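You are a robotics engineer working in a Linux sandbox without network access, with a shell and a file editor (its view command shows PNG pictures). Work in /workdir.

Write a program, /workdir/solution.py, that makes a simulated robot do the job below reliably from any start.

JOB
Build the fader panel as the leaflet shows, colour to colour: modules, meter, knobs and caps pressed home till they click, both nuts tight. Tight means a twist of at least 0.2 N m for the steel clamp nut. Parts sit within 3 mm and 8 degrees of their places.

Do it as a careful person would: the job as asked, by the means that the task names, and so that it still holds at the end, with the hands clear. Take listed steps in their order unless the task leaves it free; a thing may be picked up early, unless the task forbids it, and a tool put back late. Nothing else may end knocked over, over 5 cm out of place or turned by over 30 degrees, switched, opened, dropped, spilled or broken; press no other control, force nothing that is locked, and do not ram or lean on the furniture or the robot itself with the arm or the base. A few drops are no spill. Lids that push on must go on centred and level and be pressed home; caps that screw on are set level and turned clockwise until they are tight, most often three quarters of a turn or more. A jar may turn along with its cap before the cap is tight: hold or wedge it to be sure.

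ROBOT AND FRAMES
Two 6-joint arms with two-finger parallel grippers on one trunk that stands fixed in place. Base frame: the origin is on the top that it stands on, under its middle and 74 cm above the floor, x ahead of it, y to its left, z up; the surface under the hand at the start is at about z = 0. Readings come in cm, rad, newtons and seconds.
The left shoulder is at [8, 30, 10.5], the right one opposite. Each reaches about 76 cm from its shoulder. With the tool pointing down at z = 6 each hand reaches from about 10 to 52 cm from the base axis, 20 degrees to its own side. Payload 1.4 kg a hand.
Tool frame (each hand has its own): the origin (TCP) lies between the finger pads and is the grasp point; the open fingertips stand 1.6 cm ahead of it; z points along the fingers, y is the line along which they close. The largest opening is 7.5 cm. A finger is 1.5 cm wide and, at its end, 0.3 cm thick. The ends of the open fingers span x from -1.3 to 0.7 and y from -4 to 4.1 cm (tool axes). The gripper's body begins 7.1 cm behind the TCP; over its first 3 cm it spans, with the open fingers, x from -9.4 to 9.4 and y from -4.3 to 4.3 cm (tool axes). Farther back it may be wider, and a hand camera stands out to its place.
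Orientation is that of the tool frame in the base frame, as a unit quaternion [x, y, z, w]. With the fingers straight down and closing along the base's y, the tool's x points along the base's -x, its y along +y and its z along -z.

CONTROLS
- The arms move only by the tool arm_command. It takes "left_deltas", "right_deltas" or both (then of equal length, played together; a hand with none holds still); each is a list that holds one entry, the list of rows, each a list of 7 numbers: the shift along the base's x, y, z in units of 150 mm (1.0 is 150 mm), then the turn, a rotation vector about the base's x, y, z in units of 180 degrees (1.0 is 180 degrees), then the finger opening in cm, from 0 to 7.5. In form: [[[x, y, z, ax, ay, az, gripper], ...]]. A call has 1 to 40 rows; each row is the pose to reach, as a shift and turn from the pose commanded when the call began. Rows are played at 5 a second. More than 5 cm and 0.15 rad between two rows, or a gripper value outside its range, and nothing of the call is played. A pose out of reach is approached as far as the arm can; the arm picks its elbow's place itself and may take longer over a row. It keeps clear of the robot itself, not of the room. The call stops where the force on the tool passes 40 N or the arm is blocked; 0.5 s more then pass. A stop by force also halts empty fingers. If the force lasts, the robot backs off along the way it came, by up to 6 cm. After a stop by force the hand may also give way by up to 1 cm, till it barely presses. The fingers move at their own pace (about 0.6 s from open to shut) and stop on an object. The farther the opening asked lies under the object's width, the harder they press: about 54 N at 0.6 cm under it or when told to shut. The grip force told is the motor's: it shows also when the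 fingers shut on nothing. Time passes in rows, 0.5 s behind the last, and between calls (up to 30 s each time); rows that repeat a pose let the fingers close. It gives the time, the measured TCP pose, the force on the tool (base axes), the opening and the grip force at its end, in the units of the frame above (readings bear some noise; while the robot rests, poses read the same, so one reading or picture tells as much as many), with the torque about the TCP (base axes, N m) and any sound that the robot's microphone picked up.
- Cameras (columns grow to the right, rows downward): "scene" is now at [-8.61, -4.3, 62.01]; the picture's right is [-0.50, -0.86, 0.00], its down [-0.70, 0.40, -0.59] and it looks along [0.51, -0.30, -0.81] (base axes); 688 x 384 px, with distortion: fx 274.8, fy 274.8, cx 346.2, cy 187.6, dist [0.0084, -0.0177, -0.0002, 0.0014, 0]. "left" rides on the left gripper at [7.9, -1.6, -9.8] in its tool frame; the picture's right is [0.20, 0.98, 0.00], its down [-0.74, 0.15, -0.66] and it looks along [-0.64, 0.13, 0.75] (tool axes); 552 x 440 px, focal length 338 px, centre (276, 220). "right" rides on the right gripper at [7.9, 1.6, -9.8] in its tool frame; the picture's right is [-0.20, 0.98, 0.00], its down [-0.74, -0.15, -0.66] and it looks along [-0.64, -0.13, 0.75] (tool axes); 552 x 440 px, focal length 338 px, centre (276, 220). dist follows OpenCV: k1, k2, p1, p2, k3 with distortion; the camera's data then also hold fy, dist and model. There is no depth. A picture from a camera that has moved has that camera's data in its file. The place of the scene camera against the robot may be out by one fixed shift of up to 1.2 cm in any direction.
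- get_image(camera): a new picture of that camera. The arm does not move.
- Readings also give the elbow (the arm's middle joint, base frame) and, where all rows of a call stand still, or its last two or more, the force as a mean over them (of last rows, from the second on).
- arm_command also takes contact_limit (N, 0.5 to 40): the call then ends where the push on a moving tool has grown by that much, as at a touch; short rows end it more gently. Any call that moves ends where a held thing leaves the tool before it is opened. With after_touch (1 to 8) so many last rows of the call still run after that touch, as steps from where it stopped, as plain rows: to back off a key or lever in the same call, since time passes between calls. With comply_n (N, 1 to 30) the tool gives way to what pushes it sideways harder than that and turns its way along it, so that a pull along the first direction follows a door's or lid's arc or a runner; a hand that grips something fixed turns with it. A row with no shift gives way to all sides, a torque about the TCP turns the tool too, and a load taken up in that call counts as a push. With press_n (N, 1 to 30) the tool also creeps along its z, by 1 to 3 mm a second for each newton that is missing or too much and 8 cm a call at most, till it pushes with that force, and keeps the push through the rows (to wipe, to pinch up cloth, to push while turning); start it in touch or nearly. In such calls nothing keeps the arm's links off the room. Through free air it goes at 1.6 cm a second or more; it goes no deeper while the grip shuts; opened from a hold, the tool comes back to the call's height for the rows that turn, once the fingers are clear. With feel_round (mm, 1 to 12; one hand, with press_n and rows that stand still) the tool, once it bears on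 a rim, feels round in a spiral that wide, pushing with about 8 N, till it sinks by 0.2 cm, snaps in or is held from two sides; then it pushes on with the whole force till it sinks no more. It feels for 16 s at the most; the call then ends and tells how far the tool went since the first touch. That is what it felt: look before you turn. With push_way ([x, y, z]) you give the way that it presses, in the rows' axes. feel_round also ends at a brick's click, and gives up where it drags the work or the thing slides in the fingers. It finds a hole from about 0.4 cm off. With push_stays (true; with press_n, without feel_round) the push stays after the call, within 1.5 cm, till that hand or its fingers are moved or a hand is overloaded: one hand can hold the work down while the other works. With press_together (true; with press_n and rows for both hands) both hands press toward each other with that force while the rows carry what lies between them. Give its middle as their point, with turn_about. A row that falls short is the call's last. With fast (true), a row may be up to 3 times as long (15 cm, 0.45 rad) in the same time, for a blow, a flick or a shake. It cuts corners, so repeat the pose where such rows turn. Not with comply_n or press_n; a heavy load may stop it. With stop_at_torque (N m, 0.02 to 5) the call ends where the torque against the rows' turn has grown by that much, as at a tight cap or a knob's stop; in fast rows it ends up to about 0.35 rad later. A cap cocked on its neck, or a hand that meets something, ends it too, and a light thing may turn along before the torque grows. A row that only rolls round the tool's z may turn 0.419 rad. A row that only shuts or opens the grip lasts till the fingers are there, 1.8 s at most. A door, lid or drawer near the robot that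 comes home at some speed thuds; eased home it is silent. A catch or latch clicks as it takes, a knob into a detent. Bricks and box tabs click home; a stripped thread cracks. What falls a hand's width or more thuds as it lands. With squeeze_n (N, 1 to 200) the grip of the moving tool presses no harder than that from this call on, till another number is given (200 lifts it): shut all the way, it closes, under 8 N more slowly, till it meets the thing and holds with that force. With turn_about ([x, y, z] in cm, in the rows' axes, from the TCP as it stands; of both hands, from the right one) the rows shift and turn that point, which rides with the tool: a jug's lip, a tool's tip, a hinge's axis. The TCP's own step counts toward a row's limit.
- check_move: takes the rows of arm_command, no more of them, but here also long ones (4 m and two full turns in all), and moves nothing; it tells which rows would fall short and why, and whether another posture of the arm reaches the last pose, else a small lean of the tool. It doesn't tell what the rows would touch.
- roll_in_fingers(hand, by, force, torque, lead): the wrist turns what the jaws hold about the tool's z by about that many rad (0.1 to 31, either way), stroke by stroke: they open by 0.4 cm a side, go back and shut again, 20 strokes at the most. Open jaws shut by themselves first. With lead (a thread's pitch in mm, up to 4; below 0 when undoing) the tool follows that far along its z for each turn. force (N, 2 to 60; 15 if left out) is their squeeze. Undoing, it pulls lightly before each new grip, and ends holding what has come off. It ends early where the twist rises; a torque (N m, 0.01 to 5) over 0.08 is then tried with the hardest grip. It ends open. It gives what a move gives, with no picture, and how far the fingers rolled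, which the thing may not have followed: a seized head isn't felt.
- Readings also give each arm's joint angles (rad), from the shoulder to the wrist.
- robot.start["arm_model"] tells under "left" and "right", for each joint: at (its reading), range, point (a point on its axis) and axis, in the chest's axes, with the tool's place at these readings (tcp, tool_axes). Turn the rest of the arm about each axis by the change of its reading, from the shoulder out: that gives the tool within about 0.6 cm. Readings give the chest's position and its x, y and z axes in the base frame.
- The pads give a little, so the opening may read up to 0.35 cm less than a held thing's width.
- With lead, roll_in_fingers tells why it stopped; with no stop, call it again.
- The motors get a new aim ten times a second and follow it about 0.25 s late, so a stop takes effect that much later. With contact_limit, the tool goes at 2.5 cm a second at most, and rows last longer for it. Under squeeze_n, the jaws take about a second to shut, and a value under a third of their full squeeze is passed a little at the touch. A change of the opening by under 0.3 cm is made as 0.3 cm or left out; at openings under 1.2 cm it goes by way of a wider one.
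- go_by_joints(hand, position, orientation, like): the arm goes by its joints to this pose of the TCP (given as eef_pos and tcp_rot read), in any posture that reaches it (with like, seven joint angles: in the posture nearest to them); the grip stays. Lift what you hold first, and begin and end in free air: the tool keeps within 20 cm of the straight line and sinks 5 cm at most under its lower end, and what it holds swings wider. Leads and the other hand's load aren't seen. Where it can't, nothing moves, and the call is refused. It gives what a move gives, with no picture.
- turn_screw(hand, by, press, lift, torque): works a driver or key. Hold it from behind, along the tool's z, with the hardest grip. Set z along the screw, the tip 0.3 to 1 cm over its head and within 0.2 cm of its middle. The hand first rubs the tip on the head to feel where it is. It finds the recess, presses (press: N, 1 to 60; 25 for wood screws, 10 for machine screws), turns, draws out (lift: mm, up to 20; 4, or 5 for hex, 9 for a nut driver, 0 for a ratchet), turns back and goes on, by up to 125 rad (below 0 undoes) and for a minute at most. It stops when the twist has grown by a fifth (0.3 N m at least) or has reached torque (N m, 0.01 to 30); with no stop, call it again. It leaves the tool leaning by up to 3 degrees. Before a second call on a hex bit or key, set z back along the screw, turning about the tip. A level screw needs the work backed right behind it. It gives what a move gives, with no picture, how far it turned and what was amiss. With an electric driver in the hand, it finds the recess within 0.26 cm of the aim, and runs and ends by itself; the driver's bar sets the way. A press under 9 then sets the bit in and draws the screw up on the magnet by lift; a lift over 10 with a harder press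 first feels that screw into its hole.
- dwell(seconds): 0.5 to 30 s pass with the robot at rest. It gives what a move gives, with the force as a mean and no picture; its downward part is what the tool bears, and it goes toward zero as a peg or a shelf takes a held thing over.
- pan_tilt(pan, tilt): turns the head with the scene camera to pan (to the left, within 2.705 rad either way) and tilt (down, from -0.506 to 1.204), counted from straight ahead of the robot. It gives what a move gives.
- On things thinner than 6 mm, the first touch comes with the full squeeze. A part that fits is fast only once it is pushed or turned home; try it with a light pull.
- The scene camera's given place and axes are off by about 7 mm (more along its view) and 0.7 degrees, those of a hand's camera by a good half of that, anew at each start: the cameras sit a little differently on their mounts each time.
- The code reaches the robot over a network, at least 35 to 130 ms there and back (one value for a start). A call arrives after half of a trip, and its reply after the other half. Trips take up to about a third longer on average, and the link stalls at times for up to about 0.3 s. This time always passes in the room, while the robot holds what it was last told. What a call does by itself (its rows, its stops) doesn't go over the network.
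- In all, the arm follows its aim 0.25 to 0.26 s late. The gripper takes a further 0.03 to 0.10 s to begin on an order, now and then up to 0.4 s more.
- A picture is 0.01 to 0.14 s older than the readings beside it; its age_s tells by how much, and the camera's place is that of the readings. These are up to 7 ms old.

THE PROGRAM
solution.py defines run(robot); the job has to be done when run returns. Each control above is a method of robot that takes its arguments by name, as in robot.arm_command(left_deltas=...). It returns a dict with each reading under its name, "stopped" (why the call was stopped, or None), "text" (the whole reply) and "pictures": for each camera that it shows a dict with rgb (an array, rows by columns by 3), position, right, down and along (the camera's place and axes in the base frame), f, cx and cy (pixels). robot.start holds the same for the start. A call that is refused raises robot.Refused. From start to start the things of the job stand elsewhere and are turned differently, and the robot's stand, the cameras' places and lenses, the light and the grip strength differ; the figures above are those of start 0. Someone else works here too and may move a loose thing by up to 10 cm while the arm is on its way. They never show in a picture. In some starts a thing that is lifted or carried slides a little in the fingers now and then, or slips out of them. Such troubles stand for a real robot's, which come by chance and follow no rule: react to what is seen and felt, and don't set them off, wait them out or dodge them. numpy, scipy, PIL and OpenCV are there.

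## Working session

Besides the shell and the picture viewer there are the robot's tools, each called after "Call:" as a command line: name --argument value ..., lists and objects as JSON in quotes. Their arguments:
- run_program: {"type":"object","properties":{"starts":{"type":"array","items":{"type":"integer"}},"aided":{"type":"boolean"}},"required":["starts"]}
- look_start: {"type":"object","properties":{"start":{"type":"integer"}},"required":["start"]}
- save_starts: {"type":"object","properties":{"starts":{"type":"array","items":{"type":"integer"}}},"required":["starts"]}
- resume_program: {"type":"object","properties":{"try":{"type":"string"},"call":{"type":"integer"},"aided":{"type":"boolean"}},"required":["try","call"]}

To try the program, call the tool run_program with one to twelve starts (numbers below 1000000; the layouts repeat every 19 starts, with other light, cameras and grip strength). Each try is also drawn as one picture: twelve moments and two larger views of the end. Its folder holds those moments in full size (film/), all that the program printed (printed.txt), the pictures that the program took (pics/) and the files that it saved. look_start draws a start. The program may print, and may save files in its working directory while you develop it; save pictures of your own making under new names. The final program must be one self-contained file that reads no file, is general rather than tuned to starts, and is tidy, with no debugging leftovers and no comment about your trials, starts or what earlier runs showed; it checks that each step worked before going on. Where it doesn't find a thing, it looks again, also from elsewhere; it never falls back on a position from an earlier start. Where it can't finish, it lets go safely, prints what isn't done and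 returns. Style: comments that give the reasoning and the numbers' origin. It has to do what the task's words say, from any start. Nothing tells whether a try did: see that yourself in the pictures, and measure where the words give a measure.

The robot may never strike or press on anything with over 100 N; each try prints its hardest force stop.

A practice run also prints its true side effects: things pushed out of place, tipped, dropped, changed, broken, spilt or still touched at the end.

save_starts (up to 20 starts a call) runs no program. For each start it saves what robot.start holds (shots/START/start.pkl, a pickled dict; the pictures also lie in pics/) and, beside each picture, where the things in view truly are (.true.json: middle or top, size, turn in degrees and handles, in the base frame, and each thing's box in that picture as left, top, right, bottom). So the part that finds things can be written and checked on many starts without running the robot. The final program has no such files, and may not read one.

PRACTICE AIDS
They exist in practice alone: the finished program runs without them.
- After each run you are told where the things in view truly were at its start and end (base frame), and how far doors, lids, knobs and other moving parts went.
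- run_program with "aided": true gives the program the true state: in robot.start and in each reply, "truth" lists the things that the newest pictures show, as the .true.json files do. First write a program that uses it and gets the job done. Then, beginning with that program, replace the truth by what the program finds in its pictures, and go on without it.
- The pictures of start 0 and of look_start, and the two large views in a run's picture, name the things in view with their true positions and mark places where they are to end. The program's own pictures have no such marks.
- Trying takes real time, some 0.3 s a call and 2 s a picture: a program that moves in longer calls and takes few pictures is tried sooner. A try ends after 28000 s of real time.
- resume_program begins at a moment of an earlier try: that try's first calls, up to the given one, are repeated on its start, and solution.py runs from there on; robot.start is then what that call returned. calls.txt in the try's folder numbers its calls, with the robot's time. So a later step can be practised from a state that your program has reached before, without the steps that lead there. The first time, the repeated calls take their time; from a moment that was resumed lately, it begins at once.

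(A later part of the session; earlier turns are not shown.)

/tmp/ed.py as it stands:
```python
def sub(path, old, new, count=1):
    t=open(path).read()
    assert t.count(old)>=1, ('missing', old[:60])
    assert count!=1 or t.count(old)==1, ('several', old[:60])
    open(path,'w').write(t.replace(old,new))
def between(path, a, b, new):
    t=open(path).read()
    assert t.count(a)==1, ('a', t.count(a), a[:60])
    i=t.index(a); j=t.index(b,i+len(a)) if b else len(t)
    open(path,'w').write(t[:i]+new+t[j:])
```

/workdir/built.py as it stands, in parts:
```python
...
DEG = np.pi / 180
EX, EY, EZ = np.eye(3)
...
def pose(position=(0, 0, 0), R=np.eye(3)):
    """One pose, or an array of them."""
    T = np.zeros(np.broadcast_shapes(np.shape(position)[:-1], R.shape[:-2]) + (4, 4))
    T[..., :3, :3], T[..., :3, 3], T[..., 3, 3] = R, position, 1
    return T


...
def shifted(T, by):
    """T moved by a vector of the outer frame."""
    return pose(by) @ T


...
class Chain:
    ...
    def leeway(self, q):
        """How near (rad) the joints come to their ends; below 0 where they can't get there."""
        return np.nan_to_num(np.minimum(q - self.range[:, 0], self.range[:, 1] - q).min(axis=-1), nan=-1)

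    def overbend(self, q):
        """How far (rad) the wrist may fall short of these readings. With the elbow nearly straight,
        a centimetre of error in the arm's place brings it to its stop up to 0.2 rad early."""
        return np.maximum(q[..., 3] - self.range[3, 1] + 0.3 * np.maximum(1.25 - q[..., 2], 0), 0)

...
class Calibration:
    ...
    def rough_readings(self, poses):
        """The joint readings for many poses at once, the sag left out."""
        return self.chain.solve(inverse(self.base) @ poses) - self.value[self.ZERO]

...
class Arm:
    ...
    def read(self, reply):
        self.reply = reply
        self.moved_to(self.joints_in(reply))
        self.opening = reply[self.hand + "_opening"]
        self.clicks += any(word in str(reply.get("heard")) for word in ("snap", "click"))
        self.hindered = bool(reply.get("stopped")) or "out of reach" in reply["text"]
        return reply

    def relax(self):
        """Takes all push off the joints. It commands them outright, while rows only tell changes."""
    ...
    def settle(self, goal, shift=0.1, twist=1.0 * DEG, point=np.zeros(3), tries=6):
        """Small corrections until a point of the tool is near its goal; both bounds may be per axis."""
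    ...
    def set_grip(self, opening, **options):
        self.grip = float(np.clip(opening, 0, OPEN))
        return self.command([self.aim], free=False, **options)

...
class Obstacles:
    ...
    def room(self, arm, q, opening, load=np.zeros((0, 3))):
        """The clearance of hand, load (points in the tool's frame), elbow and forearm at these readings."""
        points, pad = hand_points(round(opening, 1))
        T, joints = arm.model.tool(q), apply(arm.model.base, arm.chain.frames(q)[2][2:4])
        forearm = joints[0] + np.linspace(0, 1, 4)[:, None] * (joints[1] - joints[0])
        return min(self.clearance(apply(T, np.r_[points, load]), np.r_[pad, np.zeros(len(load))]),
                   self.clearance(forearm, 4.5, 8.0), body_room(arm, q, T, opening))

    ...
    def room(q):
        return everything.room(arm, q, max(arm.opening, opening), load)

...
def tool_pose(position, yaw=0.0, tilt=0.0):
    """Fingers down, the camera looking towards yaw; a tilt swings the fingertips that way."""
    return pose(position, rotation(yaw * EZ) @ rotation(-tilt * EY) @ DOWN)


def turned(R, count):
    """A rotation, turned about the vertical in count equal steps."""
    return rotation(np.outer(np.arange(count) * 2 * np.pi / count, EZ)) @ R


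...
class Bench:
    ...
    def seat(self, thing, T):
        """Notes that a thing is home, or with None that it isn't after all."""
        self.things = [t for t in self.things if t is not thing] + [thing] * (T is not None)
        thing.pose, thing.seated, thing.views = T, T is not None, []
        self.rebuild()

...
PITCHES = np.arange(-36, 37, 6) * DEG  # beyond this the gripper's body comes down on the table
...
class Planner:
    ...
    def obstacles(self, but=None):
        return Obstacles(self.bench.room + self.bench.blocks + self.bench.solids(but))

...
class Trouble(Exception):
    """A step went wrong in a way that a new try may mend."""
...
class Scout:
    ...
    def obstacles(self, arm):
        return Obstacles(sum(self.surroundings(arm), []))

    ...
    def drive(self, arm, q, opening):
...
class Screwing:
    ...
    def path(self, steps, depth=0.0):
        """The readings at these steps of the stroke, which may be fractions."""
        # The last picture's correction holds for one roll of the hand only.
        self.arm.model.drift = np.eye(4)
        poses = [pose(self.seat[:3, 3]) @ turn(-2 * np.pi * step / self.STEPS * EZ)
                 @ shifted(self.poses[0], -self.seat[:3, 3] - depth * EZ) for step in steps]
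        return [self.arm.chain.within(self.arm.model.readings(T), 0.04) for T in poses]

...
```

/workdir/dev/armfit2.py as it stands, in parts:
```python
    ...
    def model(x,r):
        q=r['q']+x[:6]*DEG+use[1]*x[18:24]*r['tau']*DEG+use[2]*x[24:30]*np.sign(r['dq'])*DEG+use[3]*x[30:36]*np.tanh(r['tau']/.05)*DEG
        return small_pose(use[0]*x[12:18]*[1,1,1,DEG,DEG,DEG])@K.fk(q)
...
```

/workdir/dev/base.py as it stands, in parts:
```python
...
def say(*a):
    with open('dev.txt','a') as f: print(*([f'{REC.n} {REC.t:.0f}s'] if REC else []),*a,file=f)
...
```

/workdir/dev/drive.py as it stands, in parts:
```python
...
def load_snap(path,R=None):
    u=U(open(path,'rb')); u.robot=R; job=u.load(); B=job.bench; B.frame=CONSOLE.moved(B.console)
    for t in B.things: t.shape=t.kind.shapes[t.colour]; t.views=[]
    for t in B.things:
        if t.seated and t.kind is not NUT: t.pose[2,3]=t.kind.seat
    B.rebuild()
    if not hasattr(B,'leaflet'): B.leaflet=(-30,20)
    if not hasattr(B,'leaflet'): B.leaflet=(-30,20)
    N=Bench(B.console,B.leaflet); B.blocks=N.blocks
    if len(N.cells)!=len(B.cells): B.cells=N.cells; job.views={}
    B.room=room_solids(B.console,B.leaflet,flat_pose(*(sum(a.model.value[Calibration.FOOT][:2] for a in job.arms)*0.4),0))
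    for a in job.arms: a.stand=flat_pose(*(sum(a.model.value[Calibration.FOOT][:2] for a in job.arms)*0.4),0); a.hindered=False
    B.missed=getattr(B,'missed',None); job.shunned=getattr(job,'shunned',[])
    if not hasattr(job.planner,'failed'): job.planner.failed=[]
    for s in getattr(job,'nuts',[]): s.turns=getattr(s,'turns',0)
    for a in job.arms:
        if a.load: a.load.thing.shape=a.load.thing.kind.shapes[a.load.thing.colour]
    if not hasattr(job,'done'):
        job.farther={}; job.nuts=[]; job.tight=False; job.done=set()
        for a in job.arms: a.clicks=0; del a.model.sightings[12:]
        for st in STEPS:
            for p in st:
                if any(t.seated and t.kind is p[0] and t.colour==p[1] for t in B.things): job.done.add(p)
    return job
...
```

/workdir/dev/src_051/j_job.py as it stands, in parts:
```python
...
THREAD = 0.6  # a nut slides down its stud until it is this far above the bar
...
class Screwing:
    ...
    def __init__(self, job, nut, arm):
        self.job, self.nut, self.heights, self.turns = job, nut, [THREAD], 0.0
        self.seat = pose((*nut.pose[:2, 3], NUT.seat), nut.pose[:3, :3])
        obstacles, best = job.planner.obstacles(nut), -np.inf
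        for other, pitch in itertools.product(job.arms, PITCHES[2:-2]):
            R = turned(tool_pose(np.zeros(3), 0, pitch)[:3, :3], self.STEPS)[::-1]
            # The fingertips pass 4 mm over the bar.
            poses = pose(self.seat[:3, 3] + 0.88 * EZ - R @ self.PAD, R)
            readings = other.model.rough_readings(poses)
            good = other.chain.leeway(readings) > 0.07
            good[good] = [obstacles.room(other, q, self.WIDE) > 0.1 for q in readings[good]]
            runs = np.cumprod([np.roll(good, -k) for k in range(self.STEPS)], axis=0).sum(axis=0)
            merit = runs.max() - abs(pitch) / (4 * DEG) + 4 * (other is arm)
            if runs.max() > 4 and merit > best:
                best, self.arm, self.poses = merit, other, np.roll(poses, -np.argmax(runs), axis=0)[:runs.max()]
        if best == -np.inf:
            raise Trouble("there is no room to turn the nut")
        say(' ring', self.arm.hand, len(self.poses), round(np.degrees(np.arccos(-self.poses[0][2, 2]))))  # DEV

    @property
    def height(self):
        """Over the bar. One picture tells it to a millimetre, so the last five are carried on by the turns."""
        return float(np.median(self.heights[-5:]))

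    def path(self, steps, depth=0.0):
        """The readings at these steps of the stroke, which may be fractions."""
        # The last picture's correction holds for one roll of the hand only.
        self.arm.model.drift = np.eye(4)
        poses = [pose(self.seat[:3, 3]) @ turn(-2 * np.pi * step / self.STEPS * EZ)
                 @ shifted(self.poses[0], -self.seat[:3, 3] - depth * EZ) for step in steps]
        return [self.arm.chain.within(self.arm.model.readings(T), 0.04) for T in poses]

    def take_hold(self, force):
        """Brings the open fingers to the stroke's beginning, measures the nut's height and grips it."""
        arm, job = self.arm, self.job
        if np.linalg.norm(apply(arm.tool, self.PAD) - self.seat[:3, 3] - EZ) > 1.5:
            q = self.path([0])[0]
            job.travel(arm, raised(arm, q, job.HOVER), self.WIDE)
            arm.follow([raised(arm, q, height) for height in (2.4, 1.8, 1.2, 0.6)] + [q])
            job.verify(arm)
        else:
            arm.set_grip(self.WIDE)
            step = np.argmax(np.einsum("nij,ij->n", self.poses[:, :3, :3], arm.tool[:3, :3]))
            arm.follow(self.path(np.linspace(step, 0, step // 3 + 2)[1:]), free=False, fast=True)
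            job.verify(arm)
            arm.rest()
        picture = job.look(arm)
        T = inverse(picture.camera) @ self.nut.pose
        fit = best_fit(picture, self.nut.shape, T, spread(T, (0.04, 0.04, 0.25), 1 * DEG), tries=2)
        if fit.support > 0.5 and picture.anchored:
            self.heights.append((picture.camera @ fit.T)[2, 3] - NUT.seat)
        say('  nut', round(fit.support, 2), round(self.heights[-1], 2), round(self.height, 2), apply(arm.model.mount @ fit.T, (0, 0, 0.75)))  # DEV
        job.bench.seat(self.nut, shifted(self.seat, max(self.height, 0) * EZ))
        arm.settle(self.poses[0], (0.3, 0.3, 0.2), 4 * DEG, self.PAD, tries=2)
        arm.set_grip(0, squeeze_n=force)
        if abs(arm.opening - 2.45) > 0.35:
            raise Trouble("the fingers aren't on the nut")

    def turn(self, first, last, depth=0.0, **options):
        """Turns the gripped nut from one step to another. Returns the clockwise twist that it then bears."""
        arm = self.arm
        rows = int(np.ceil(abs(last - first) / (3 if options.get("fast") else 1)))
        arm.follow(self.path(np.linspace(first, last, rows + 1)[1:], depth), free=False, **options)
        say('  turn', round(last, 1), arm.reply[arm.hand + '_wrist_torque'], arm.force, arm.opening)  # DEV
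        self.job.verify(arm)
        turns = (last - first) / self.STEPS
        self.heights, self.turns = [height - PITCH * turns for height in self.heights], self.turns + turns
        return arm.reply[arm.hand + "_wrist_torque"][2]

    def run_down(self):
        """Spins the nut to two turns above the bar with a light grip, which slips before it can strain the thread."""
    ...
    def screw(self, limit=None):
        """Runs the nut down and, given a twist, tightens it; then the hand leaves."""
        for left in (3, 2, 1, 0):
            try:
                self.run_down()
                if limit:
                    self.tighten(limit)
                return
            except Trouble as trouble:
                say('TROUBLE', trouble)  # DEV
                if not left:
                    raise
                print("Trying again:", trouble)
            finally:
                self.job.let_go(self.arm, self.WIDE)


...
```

View /workdir/view/a.png

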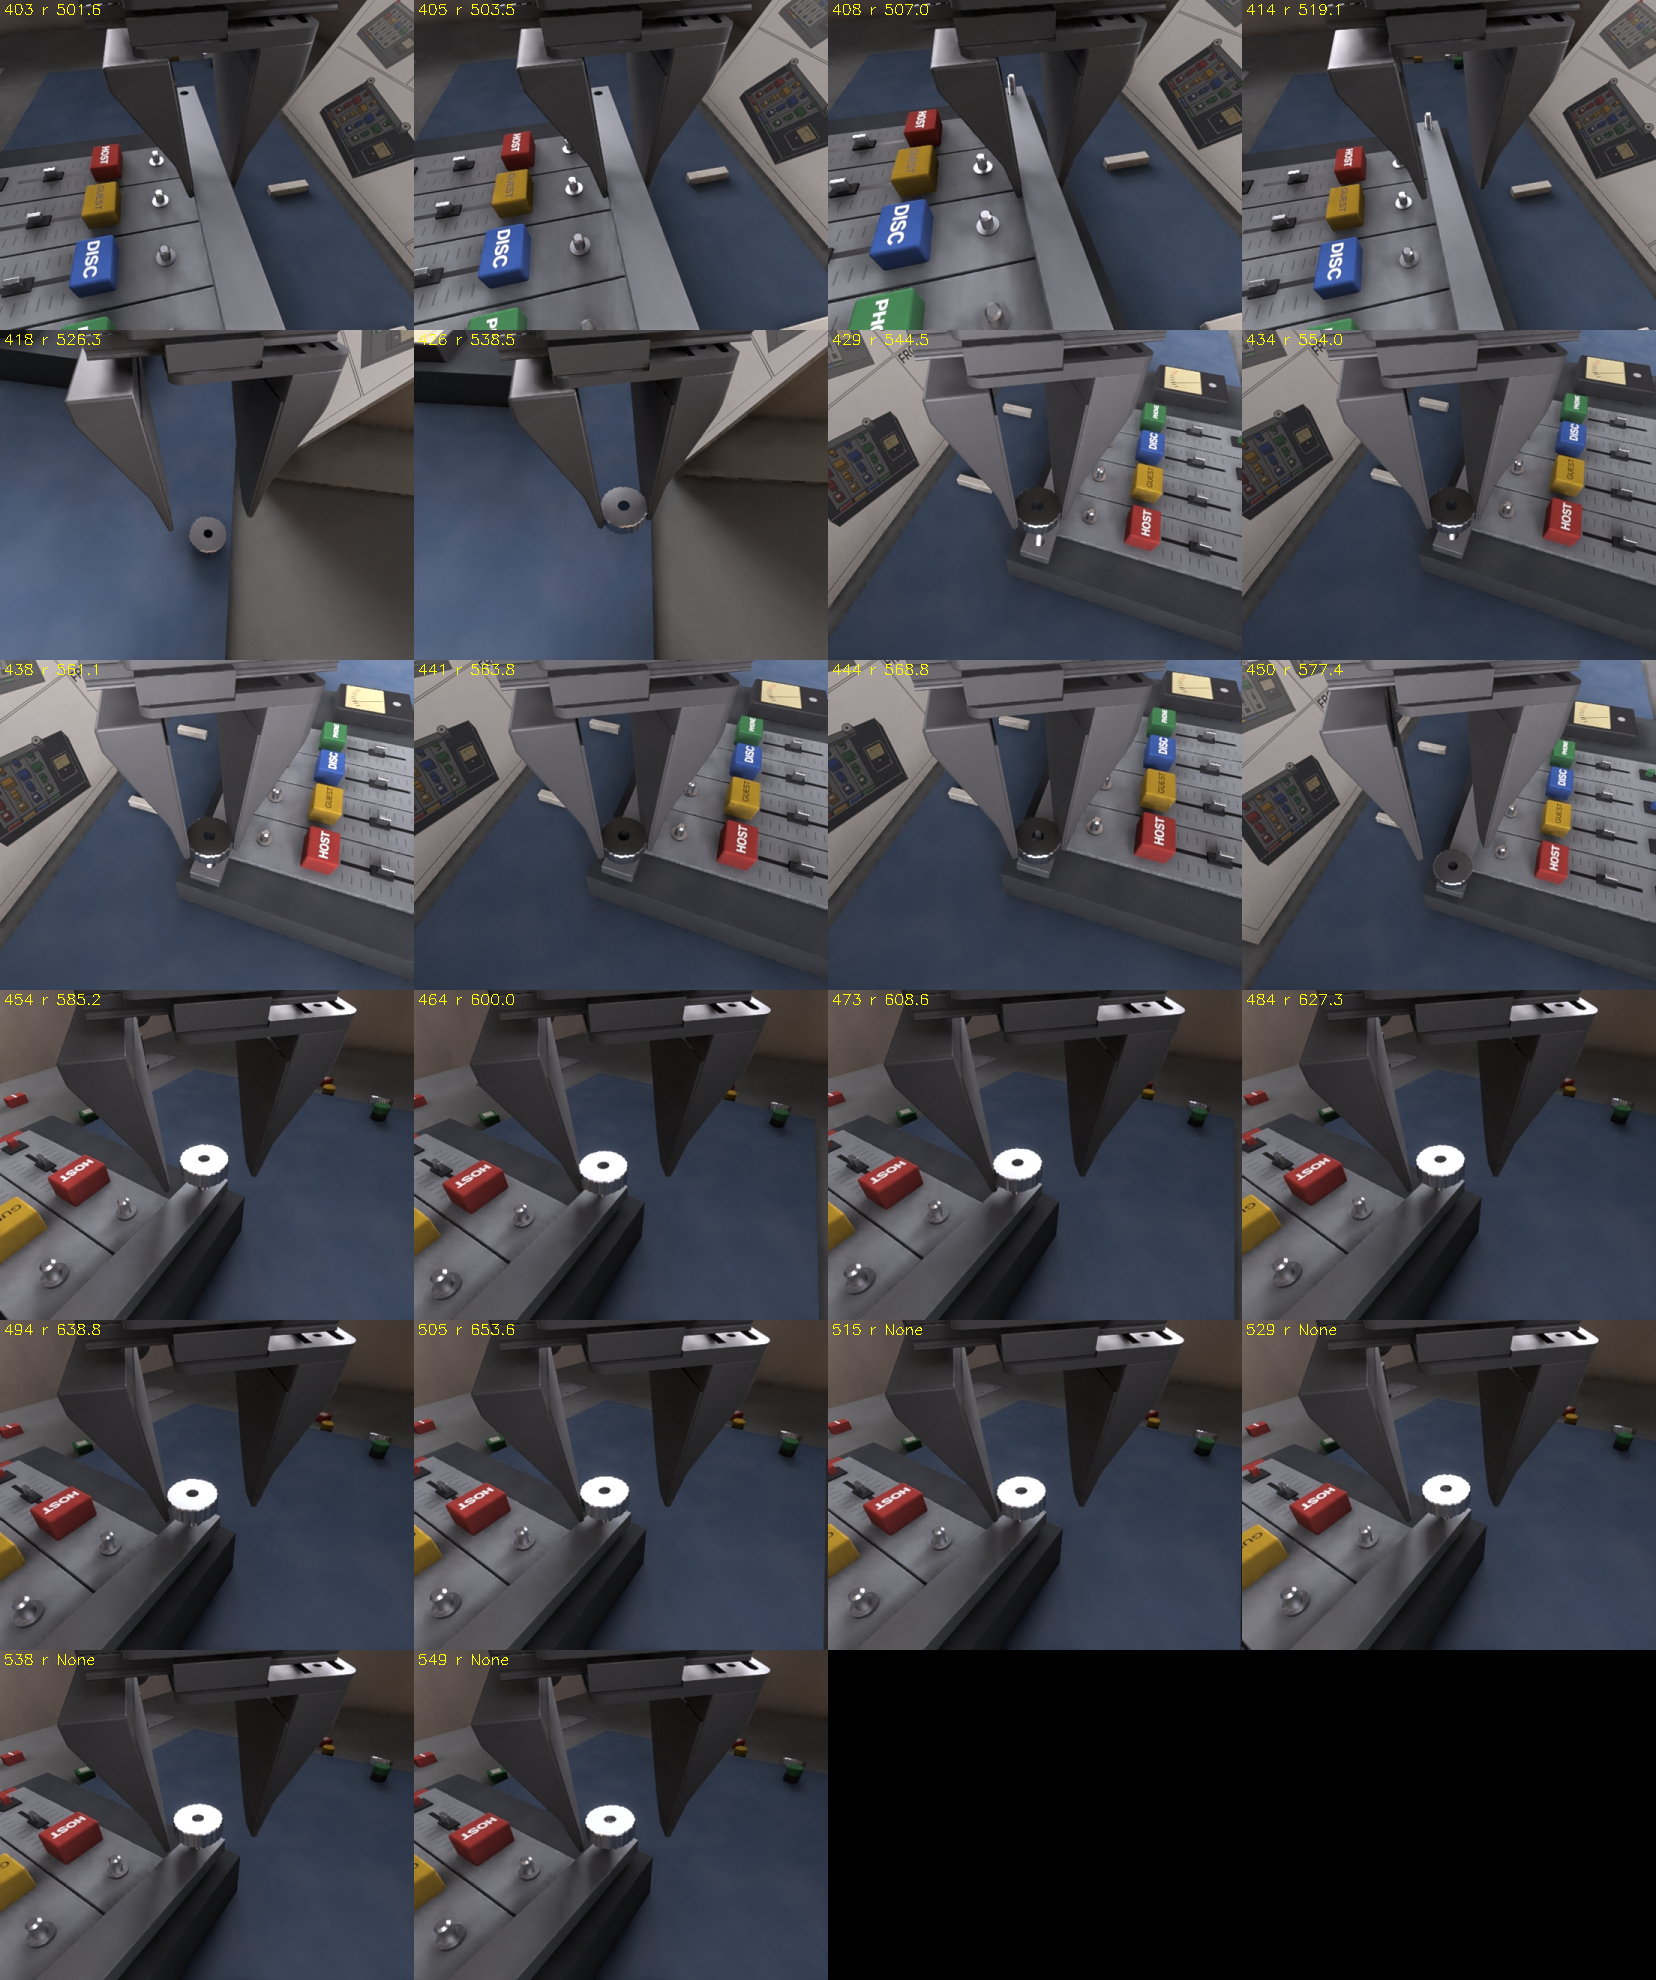

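```bash
cd /workdir; cmp solution.py dev/built_051.py && echo saved
cat > solution.py <<'E'
def run(robot):
    print(robot.start["text"])
    robot.get_image(camera="right")
    robot.get_image(camera="scene")
    print(robot.dwell(seconds=1)["text"])
E
```

```text
saved
```

Call:
resume_program --try "051_start84" --call 425

```text
start 84: the program ran to its end; ended at 540 s after 3 calls; force stops 0; side effects: fp bar is still touched; fp nut1 is still touched; picture: runs/052_start84/film.png
truly, at the start (base frame, cm): module clamp bar middle [46.5, -3.5, 2.3], turned -90.0 degrees; red channel module middle [29.5, -26.5, 3.1], turned -90.0 degrees; red fader cap middle [3.0, 11.0, 0.7], turned 0.0 degrees; red square keycap middle [38.6, 39.6, 0.6], turned -26.0 degrees; yellow channel module middle [29.5, -34.5, 3.1], turned -90.0 degrees; yellow gain knob middle [40.2, 34.8, 0.9], turned 9.0 degrees; yellow fader cap middle [32.1, -39.8, 1.7], turned 171.0 degrees; yellow square keycap middle [40.3, -45.3, 1.6], turned 94.0 degrees; blue channel module middle [29.5, 21.5, 3.1], turned -90.0 degrees; blue fader cap middle [47.7, -44.3, 1.7], turned 1.0 degrees; blue square keycap middle [33.1, 29.1, 1.6], turned -180.0 degrees; green channel module middle [29.5, 13.5, 3.1], turned -90.0 degrees; green gain knob middle [46.6, 29.5, 1.9], turned -94.0 degrees; green fader cap middle [37.0, -44.5, 1.7], turned -9.0 degrees; green square keycap middle [15.8, 13.5, 0.6], turned 73.0 degrees; needle meter middle [45.5, -25.3, 2.8], turned 81.0 degrees
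truly, at the end (base frame, cm): module clamp bar middle [38.3, -3.6, 5.2], turned -90.0 degrees; red channel module middle [30.0, 2.8, 4.1], turned -90.0 degrees; red gain knob middle [15.0, -42.4, 0.8], turned -164.0 degrees; red fader cap middle [3.0, 11.0, 0.7], turned 0.0 degrees; red square keycap middle [38.6, 39.6, 0.6], turned -26.0 degrees; yellow channel module middle [30.0, -1.4, 4.1], turned -90.0 degrees; yellow gain knob middle [40.2, 34.8, 0.9], turned 9.0 degrees; yellow fader cap middle [32.1, -39.8, 1.7], turned 171.0 degrees; yellow square keycap middle [40.3, -45.3, 1.6], turned 94.0 degrees; blue channel module middle [30.0, -5.6, 4.1], turned -90.0 degrees; blue gain knob middle [14.0, -39.9, 0.9], turned 128.0 degrees; blue fader cap middle [47.7, -44.3, 1.7], turned 1.0 degrees; blue square keycap middle [33.1, 29.1, 1.6], turned -180.0 degrees; green channel module middle [30.0, -9.8, 4.1], turned -90.0 degrees; green gain knob middle [46.6, 29.5, 1.9], turned -94.0 degrees; green fader cap middle [37.0, -44.5, 1.7], turned -9.0 degrees
time_s: 537.8
left_eef_pos: [18.2, 44.9, 14.13]
left_tcp_rot: [-0.43, 0.903, -0.001, -0.001]
left_wrist_force: [0.6, 0.3, 0.4]
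left_mean force: [0.14, 0.22, 0.05]
left_wrist_torque: [-0.02, 0.0, 0.0]
left_opening: 2.83
left_gripper_force: 0.2
left_joint angles: [-0.887, -0.133, 0.0, 1.885, 1.391, 1.571, 0.003]
left_elbow: [5.1, 28.9, 36.7]
right_eef_pos: [37.97, 8.82, 8.47]
right_tcp_rot: [0.907, -0.397, -0.088, -0.105]
right_wrist_force: [-6.1, -6.7, 5.2]
right_mean force: [-13.19, -14.52, -3.85]
right_wrist_torque: [0.19, -0.14, 0.0]
right_opening: 3.15
right_gripper_force: 5.2
right_joint angles: [0.892, 0.892, 0.0, 0.689, 1.401, 1.346, -1.407]
right_elbow: [20.08, -12.5, 27.1]
right joints allow a turn about the tool's z of: [0.349, -0.524]
chest position: [-0.01, 0.02, 10.51]
chest axes: [[1.0, 0.0, 0.0001], [0.0, 1.0, 0.0], [-0.0001, 0.0, 1.0]]
head pan, tilt: [-0.18, 1.117]
stops so far: 1
stopped in row 1 (right hand): the arm was blocked (hand on something outside); the commanded pose is now the measured one
time_s: 539.5
left_eef_pos: [18.2, 44.9, 14.13]
left_tcp_rot: [-0.43, 0.903, -0.001, -0.001]
left_wrist_force: [-0.6, 0.4, -0.1]
left_mean force: [-0.24, -0.05, 0.16]
left_wrist_torque: [0.01, -0.05, 0.04]
left_opening: 2.83
left_gripper_force: 0.0
left_joint angles: [-0.887, -0.131, 0.0, 1.885, 1.391, 1.571, 0.003]
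left_elbow: [5.1, 28.9, 36.7]
right_eef_pos: [37.73, 8.56, 8.4]
right_tcp_rot: [0.903, -0.407, -0.092, -0.101]
right_wrist_force: [-4.2, -3.6, 0.0]
right_mean force: [-3.47, -3.15, 1.74]
right_wrist_torque: [0.31, -0.26, -0.1]
right_opening: 2.37
right_gripper_force: 10.1
right_joint angles: [0.892, 0.885, 0.0, 0.705, 1.401, 1.342, -1.386]
right_elbow: [20.09, -12.6, 27.21]
chest position: [-0.01, 0.02, 10.51]
chest axes: [[1.0, 0.0, 0.0], [0.0, 1.0, 0.0], [0.0, 0.0, 1.0]]
head pan, tilt: [-0.18, 1.117]
stops so far: 1
```

```bash
cd /workdir; cp dev/built_051.py solution.py; cmp solution.py dev/built_051.py && echo restored; ls runs | tail -2; ls runs/052*/pics | tail
```

```text
restored
051_start95
052_start84
469_right.json
469_right.png
470_scene.json
470_scene.png
```

```bash
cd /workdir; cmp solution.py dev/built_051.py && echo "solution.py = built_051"
python - <<'E'
import cv2,numpy as np
a=cv2.rotate(cv2.imread('/workdir/runs/051_start84/pics/464_right.png'),cv2.ROTATE_180)
b=cv2.rotate(cv2.imread('/workdir/runs/052_start84/pics/469_right.png'),cv2.ROTATE_180)
cv2.imwrite('/workdir/view/a.png',np.hstack([cv2.resize(np.clip(255*(x[130:330,150:400]/255)**0.6,0,255).astype('uint8'),None,fx=3,fy=3,interpolation=cv2.INTER_CUBIC) for x in (a,b)]))
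E
grep -h " ring " runs/050_start*/dev.txt runs/045_start*/dev.txt runs/043_start*/dev.txt | awk '{print $4,$5,$6}' | sort | uniq -c | sort -rn; grep -c "blocked" runs/0{43,45,49,50}_start*/dev.txt | grep -v ":0"; sed -n 460,464p runs/050_start83/dev.txt | cut -c1-200
```

```text
solution.py = built_051
     23 right 32 0
      5 left 16 6
      3 right 33 0
      3 right 16 6
      3 right 13 0
      2 right 12 0
      2 left 17 12
      2 left 16 12
      1 right 34 6
      1 right 18 0
      1 right 17 0
      1 right 16 0
      1 right 15 6
      1 right 15 0
      1 left 32 6
      1 left 20 6
      1 left 15 18
      1 left 15 12
      1 left 14 18
      1 left 14 12
      1 left 12 12
757 999s   turn 14.5 [-0.15, 0.03, 0.33] [-3.7  0.3  0.2] 2.48
766 1014s    look right 0.72 377 2.1 [0.01 0.02 0.  ] [-0.02 -0.04  0.18]
766 1014s   nut 0.73 0.21 0.23 [ 0.02 -0.25  0.79]
768 1016s TROUBLE the fingers aren't on the nut
776 1027s    look right 0.77 346 1.3 [-0.03 -0.01  0.02] [-0.03  0.    0.08]
```

View /workdir/view/a.png

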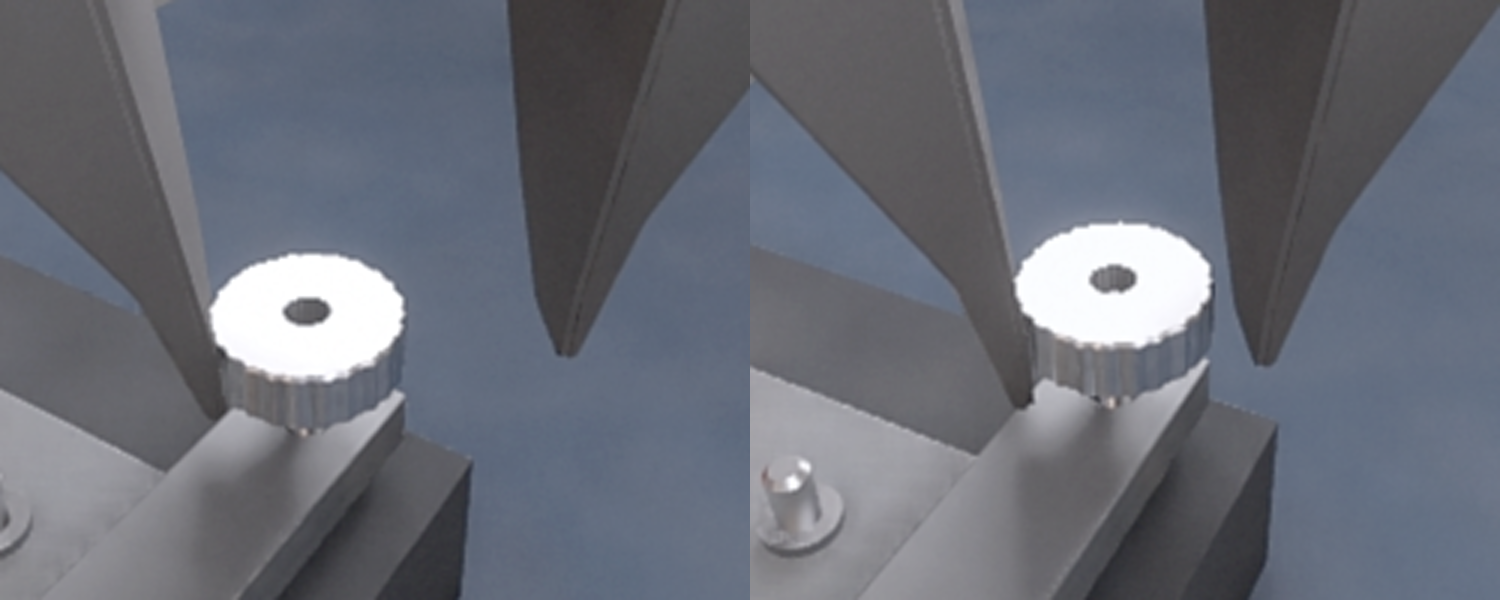

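```bash
cd /workdir; cat > dev/t_ring.py <<'E'
import os; os.environ['OPENBLAS_NUM_THREADS']='1'
import sys; sys.path[:0]=['/workdir/dev','/workdir/src']
from drive import *
import glob,re
S=Screwing
for d in sorted(glob.glob('/workdir/runs/050_start*')+glob.glob('/workdir/runs/045_start*')):
    L=open(d+'/dev.txt').read().split('\n')
    for i,l in enumerate(L):
        if '===== screw' not in l: continue
        job=load_snap(f'{d}/snap_{l.split()[0]}.pkl'); s=job.nuts[-1]; obstacles=job.planner.obstacles(s.nut); out=[]
        for other in job.arms:
            other.model.drift=np.eye(4); opts=[]
            for pitch in PITCHES[2:-2]:
                R = turned(tool_pose(np.zeros(3), 0, pitch)[:3, :3], S.STEPS)[::-1]
                poses = pose(s.seat[:3, 3] + 0.88 * EZ - R @ S.PAD, R)
                q = other.model.rough_readings(poses)
                good = (other.chain.leeway(q) > 0.07)&(other.chain.overbend(q)<=0)
                good[good] = [obstacles.room(other, x, S.WIDE) > 0.1 for x in q[good]]
                runs = np.cumprod([np.roll(good, -k) for k in range(S.STEPS)], axis=0).sum(axis=0)
                if runs.max()>4:
                    qq=np.roll(q,-np.argmax(runs),axis=0)[:runs.max()]
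                    opts.append((round(runs.max()-abs(pitch)/(4*DEG),1),int(runs.max()),round(pitch/DEG),round(qq[:,2].min(),2)))
            out.append((other.hand[0],max(opts) if opts else None))
        q=s.arm.model.rough_readings(s.poses)
        print(d[-10:],s.seat[:2,3].round(0),'used',s.arm.hand[0],len(s.poses),round(np.degrees(np.arccos(-s.poses[0][2,2]))),'elbow %.2f over %.2f'%(q[:,2].min(),s.arm.chain.overbend(q).max()),'|',out,flush=True)
E
timeout 550 python dev/t_ring.py
```

```text
45_start47 [38. -4.] used l 14 18 elbow 0.83 over 0.05 | [('l', (8.5, 13, 18, 0.89)), ('r', (11.5, 13, 6, 1.05))]
45_start47 [ 38. -24.] used r 32 0 elbow 1.47 over 0.00 | [('l', None), ('r', (32.0, 32, 0, 1.47))]
45_start48 [33.  1.] used l 16 6 elbow 1.32 over 0.00 | [('l', (14.5, 16, 6, 1.32)), ('r', (17.0, 17, 0, 0.97))]
45_start48 [ 33. -19.] used r 34 6 elbow 1.61 over 0.00 | [('l', (0.0, 6, 24, 0.37)), ('r', (32.5, 34, -6, 1.61))]
45_start49 [39. 16.] used l 16 6 elbow 1.56 over 0.00 | [('l', (14.5, 16, 6, 1.56)), ('r', None)]
45_start49 [39. -3.] used r 16 6 elbow 1.11 over 0.00 | [('l', (7.0, 10, 12, 0.89)), ('r', (14.5, 16, 6, 1.11))]
45_start50 [ 37. -14.] used r 32 0 elbow 1.29 over 0.00 | [('l', (1.0, 7, 24, 0.51)), ('r', (32.0, 32, 0, 1.29))]
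45_start50 [ 37. -33.] used r 32 0 elbow 1.51 over 0.00 | [('l', None), ('r', (32.0, 32, 0, 1.51))]
45_start51 [39. -4.] used l 14 12 elbow 0.80 over 0.05 | [('l', (9.5, 14, 18, 0.88)), ('r', (15.0, 15, 0, 1.0))]
45_start51 [ 39. -23.] used r 33 0 elbow 1.62 over 0.00 | [('l', None), ('r', (33.0, 33, 0, 1.62))]
45_start52 [37. -5.] used r 32 0 elbow 0.96 over 0.00 | [('l', (8.5, 13, 18, 0.89)), ('r', (32.0, 32, 0, 0.96))]
45_start52 [ 37. -25.] used r 32 0 elbow 1.57 over 0.00 | [('l', None), ('r', (32.0, 32, 0, 1.57))]
45_start53 [37. -4.] used l 15 12 elbow 0.82 over 0.06 | [('l', (10.0, 13, 12, 0.85)), ('r', (11.5, 13, 6, 1.11))]
45_start53 [ 37. -24.] used r 32 0 elbow 1.52 over 0.00 | [('l', None), ('r', (32.0, 32, 0, 1.52))]
45_start55 [39.  3.] used l 16 12 elbow 1.18 over 0.00 | [('l', (13.0, 16, 12, 1.18)), ('r', (6.5, 11, 18, 0.96))]
45_start55 [ 39. -17.] used r 15 6 elbow 1.51 over 0.00 | [('l', None), ('r', (13.5, 15, 6, 1.51))]
50_start72 [39. -5.] used r 16 0 elbow 0.87 over 0.04 | [('l', (10.0, 13, 12, 0.84)), ('r', (12.0, 12, 0, 0.95))]
50_start72 [ 39. -24.] used r 32 0 elbow 1.51 over 0.00 | [('l', None), ('r', (32.0, 32, 0, 1.51))]
50_start73 [36. -3.] used l 16 6 elbow 0.72 over 0.00 | [('l', (14.5, 16, 6, 0.72)), ('r', (13.0, 13, 0, 0.91))]
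50_start73 [ 37. -22.] used r 32 0 elbow 1.54 over 0.00 | [('l', None), ('r', (32.0, 32, 0, 1.54))]
50_start74 [38.  1.] used l 20 6 elbow 1.04 over 0.00 | [('l', (18.5, 20, 6, 1.04)), ('r', (6.5, 11, 18, 0.96))]
50_start74 [ 38. -19.] used r 32 0 elbow 1.36 over 0.00 | [('l', None), ('r', (32.0, 32, 0, 1.36))]
50_start75 [37. -3.] used l 12 12 elbow 0.75 over 0.05 | [('l', (8.5, 13, 18, 0.85)), ('r', (12.0, 12, 0, 0.99))]
50_start75 [ 37. -22.] used r 32 0 elbow 1.58 over 0.00 | [('l', None), ('r', (32.0, 32, 0, 1.58))]
50_start76 [38. -5.] used r 13 0 elbow 1.03 over 0.00 | [('l', (8.0, 11, 12, 0.84)), ('r', (13.0, 13, 0, 1.03))]
50_start76 [ 38. -24.] used r 18 0 elbow 1.60 over 0.00 | [('l', None), ('r', (18.0, 18, 0, 1.6))]
50_start77 [39. -3.] used r 15 0 elbow 0.88 over 0.04 | [('l', (7.5, 12, 18, 0.9)), ('r', (11.5, 13, 6, 1.11))]
50_start77 [ 39. -22.] used r 32 0 elbow 1.51 over 0.00 | [('l', None), ('r', (32.0, 32, 0, 1.51))]
50_start78 [37. -3.] used l 17 12 elbow 0.80 over 0.06 | [('l', (12.0, 15, 12, 0.83)), ('r', (11.5, 13, 6, 1.09))]
50_start78 [ 37. -22.] used r 32 0 elbow 1.49 over 0.00 | [('l', None), ('r', (32.0, 32, 0, 1.49))]
50_start79 [ 38. -15.] used r 32 0 elbow 1.36 over 0.00 | [('l', (1.0, 7, 24, 0.49)), ('r', (32.0, 32, 0, 1.36))]
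50_start79 [ 39. -34.] used r 32 0 elbow 1.56 over 0.00 | [('l', None), ('r', (32.0, 32, 0, 1.56))]
50_start80 [38.  2.] used l 16 12 elbow 1.14 over 0.00 | [('l', (13.0, 16, 12, 1.14)), ('r', (6.5, 11, 18, 0.94))]
50_start80 [ 38. -17.] used r 32 0 elbow 1.37 over 0.00 | [('l', None), ('r', (32.0, 32, 0, 1.37))]
50_start81 [38.  8.] used l 16 6 elbow 1.16 over 0.00 | [('l', (14.5, 16, 6, 1.16)), ('r', (5.5, 10, 18, 0.79))]
50_start81 [ 38. -12.] used r 32 0 elbow 1.34 over 0.00 | [('l', None), ('r', (32.0, 32, 0, 1.34))]
50_start82 [38. -5.] used r 13 0 elbow 0.89 over 0.02 | [('l', (8.0, 11, 12, 0.85)), ('r', (11.5, 13, 6, 1.12))]
50_start82 [ 38. -24.] used r 12 0 elbow 1.56 over 0.00 | [('l', None), ('r', (12.0, 12, 0, 1.56))]
50_start83 [37. -3.] used r 12 0 elbow 0.99 over 0.00 | [('l', (11.0, 14, 12, 0.82)), ('r', (12.0, 12, 0, 0.99))]
50_start83 [ 37. -22.] used r 17 0 elbow 1.60 over 0.00 | [('l', None), ('r', (17.0, 17, 0, 1.6))]
```

```bash
cd /workdir; cat > /tmp/e4.py <<'E'
import sys; sys.path.insert(0,'/workdir/dev')
from ed import *
J='/workdir/src/j_job.py'
between(J,'''        obstacles, best = job.planner.obstacles(nut), -np.inf
''','''    @property
    def height(self):''','''        self.higher = 0.0  # how much higher than usual the fingers take hold, after grips that failed
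        self.choose_stroke(arm, 4)

    def choose_stroke(self, arm, favour):
        """Chooses a long and steep stroke; the given arm's strokes count as that many steps longer."""
        obstacles, best = self.job.planner.obstacles(self.nut), -np.inf
        for other, pitch in itertools.product(self.job.arms, PITCHES[2:-2]):
            R = turned(tool_pose(np.zeros(3), 0, pitch)[:3, :3], self.STEPS)[::-1]
            # The fingertips pass 4 mm over the bar.
            poses = pose(self.seat[:3, 3] + 0.88 * EZ - R @ self.PAD, R)
            readings = other.model.rough_readings(poses)
            good = (other.chain.leeway(readings) > 0.07) & (other.chain.overbend(readings) == 0)
            good[good] = [obstacles.room(other, q, self.WIDE) > 0.1 for q in readings[good]]
            runs = np.cumprod([np.roll(good, -k) for k in range(self.STEPS)], axis=0).sum(axis=0)
            steps = (np.argmax(runs) + np.arange(runs.max())) % self.STEPS
            # Along a stretched arm the hand is too stiff for a light grip to centre it on the nut.
            stretch = 1.1 - readings[steps, 2].min(initial=1.1)
            merit = len(steps) - abs(pitch) / (4 * DEG) - 15 * stretch + favour * (other is arm)
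            if len(steps) > 4 and merit > best:
                best, self.arm, self.poses = merit, other, poses[steps]
        if best == -np.inf:
            raise Trouble("there is no room to turn the nut")
        say(' ring', self.arm.hand, len(self.poses), round(np.degrees(np.arccos(-self.poses[0][2, 2]))))  # DEV

''')
sub(J,'''    def path(self, steps, depth=0.0):''','''    @property
    def first_pose(self):
        """While the nut stands high, the fingers can keep farther from the bar."""
        return shifted(self.poses[0], (np.clip(self.height, 0, THREAD) / 2 + self.higher) * EZ)

    def path(self, steps, depth=0.0):''')
sub(J,'''@ shifted(self.poses[0], -self.seat[:3, 3] - depth * EZ) for step in steps]''','''@ shifted(self.first_pose, -self.seat[:3, 3] - depth * EZ) for step in steps]''')
between(J,'''        arm.settle(self.poses[0], (0.3, 0.3, 0.2)''','''    def turn(self, first''','''        arm.settle(self.first_pose, (0.3, 0.3, 0.2), 4 * DEG, self.PAD, tries=2)
        arm.set_grip(0, squeeze_n=force)
        if arm.hindered:
            # With one finger on the nut, the other only follows once the joints no longer push against it.
            arm.relax()
            arm.set_grip(0, squeeze_n=force)
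        say('  nut grip', arm.opening, arm.force)  # DEV
        if abs(arm.opening - 2.45) > 0.35:
            # Fingers that stay wide may have caught the bar's edge; those that shut too far passed over the nut.
            self.higher = np.clip(self.higher + 0.15 * np.sign(arm.opening - 2.45), -0.15, 0.3)
            raise Trouble("the fingers aren't on the nut")

''')
sub(J,'''        for left in (3, 2, 1, 0):
            try:
                self.run_down()
''','''        for left in (5, 4, 3, 2, 1, 0):
            if left in (3, 1):
                # After two failures the other arm gets a turn, if its stroke is anywhere near as good.
                self.choose_stroke(self.arm, -8)
            try:
                self.run_down()
''')
sub('/workdir/dev/drive.py','''s.turns=getattr(s,'turns',0)''','''s.turns=getattr(s,'turns',0); s.higher=getattr(s,'higher',0.0)''')
E
python /tmp/e4.py; cat > dev/t_ring2.py <<'E'
import os; os.environ['OPENBLAS_NUM_THREADS']='1'
import sys; sys.path[:0]=['/workdir/dev','/workdir/src']
from drive import *
import glob
import j_job; j_job.say=lambda *a:None
for d in sorted(glob.glob('/workdir/runs/050_start*')+glob.glob('/workdir/runs/045_start*')+glob.glob('/workdir/runs/043_start*')):
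    for l in open(d+'/dev.txt'):
        if '===== screw' not in l: continue
        job=load_snap(f'{d}/snap_{l.split()[0]}.pkl'); s=job.nuts[-1]; out=[]
        for arm,f in ((job.arms[0],4),(job.arms[1],4),(None,-8)):
            s.choose_stroke(arm or s.arm,f); q=s.arm.model.rough_readings(s.poses); s.path([0,len(s.poses)-1])
            out.append('%s %d p%.0f e%.2f'%(s.arm.hand[0],len(s.poses),np.degrees(np.arccos(-s.poses[0][2,2])),q[:,2].min()))
        if len(s.poses)<30: print(d[-10:],s.seat[:2,3].round(0),out,flush=True)
E
timeout 550 python dev/t_ring2.py; grep -v "arm_command$\|dwell$\|get_image$\|go_by_joints$" runs/051_start92/calls.txt runs/051_start89/calls.txt | head
```

```text
43_start39 [38. -4.] ['r 13 p6 e1.11', 'r 13 p6 e1.11', 'l 13 p18 e0.91']
43_start40 [38. -5.] ['l 15 p12 e0.83', 'r 13 p6 e1.09', 'l 15 p12 e0.83']
43_start41 [ 37. -14.] ['r 16 p6 e1.21', 'r 16 p6 e1.21', 'r 16 p6 e1.21']
43_start44 [38. -4.] ['r 13 p6 e1.12', 'r 13 p6 e1.12', 'l 13 p18 e0.90']
43_start45 [37. -3.] ['r 13 p6 e1.19', 'r 13 p6 e1.19', 'l 14 p18 e0.88']
43_start46 [37.  7.] ['l 16 p6 e1.26', 'l 16 p6 e1.26', 'l 16 p6 e1.26']
43_start46 [ 37. -13.] ['r 16 p6 e1.56', 'r 16 p6 e1.56', 'r 16 p6 e1.56']
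45_start47 [38. -4.] ['r 13 p6 e1.05', 'r 13 p6 e1.05', 'l 13 p18 e0.89']
45_start48 [33.  1.] ['l 16 p6 e1.32', 'r 17 p0 e0.97', 'l 16 p6 e1.32']
45_start49 [39. 16.] ['l 16 p6 e1.56', 'l 16 p6 e1.56', 'l 16 p6 e1.56']
45_start49 [39. -3.] ['r 16 p6 e1.11', 'r 16 p6 e1.11', 'r 16 p6 e1.11']
45_start51 [39. -4.] ['r 15 p0 e1.00', 'r 15 p0 e1.00', 'l 14 p18 e0.88']
45_start53 [37. -4.] ['r 13 p6 e1.11', 'r 13 p6 e1.11', 'l 13 p12 e0.85']
45_start55 [39.  3.] ['l 16 p12 e1.18', 'l 16 p12 e1.18', 'l 16 p12 e1.18']
45_start55 [ 39. -17.] ['r 15 p6 e1.51', 'r 15 p6 e1.51', 'r 15 p6 e1.51']
50_start72 [39. -5.] ['r 13 p6 e1.11', 'r 13 p6 e1.11', 'l 13 p12 e0.84']
50_start73 [36. -3.] ['l 16 p12 e0.92', 'r 14 p6 e1.14', 'l 16 p12 e0.92']
50_start74 [38.  1.] ['l 20 p6 e1.04', 'l 20 p6 e1.04', 'l 20 p6 e1.04']
50_start75 [37. -3.] ['r 13 p6 e1.19', 'r 13 p6 e1.19', 'l 13 p24 e0.95']
50_start76 [38. -5.] ['r 13 p0 e1.03', 'r 13 p0 e1.03', 'l 11 p12 e0.84']
50_start76 [ 38. -24.] ['r 18 p0 e1.60', 'r 18 p0 e1.60', 'r 18 p0 e1.60']
50_start77 [39. -3.] ['r 13 p6 e1.11', 'r 13 p6 e1.11', 'l 12 p18 e0.90']
50_start78 [37. -3.] ['l 15 p12 e0.83', 'r 13 p6 e1.10', 'l 15 p12 e0.83']
50_start80 [38.  2.] ['l 16 p12 e1.14', 'l 16 p12 e1.14', 'l 16 p12 e1.14']
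50_start81 [38.  8.] ['l 16 p6 e1.16', 'l 16 p6 e1.16', 'l 16 p6 e1.16']
50_start82 [38. -5.] ['r 13 p6 e1.12', 'r 13 p6 e1.12', 'l 12 p18 e0.91']
50_start82 [ 38. -24.] ['r 12 p0 e1.56', 'r 12 p0 e1.56', 'r 12 p0 e1.56']
50_start83 [37. -3.] ['r 13 p6 e1.19', 'r 13 p6 e1.19', 'l 14 p12 e0.82']
50_start83 [ 37. -22.] ['r 17 p0 e1.60', 'r 17 p0 e1.60', 'r 17 p0 e1.60']
```

```bash
cd /workdir; cat dev/stop.txt; echo "red knob" > dev/stop.txt; cp dev/stub.py solution.py
```

```text
none
```

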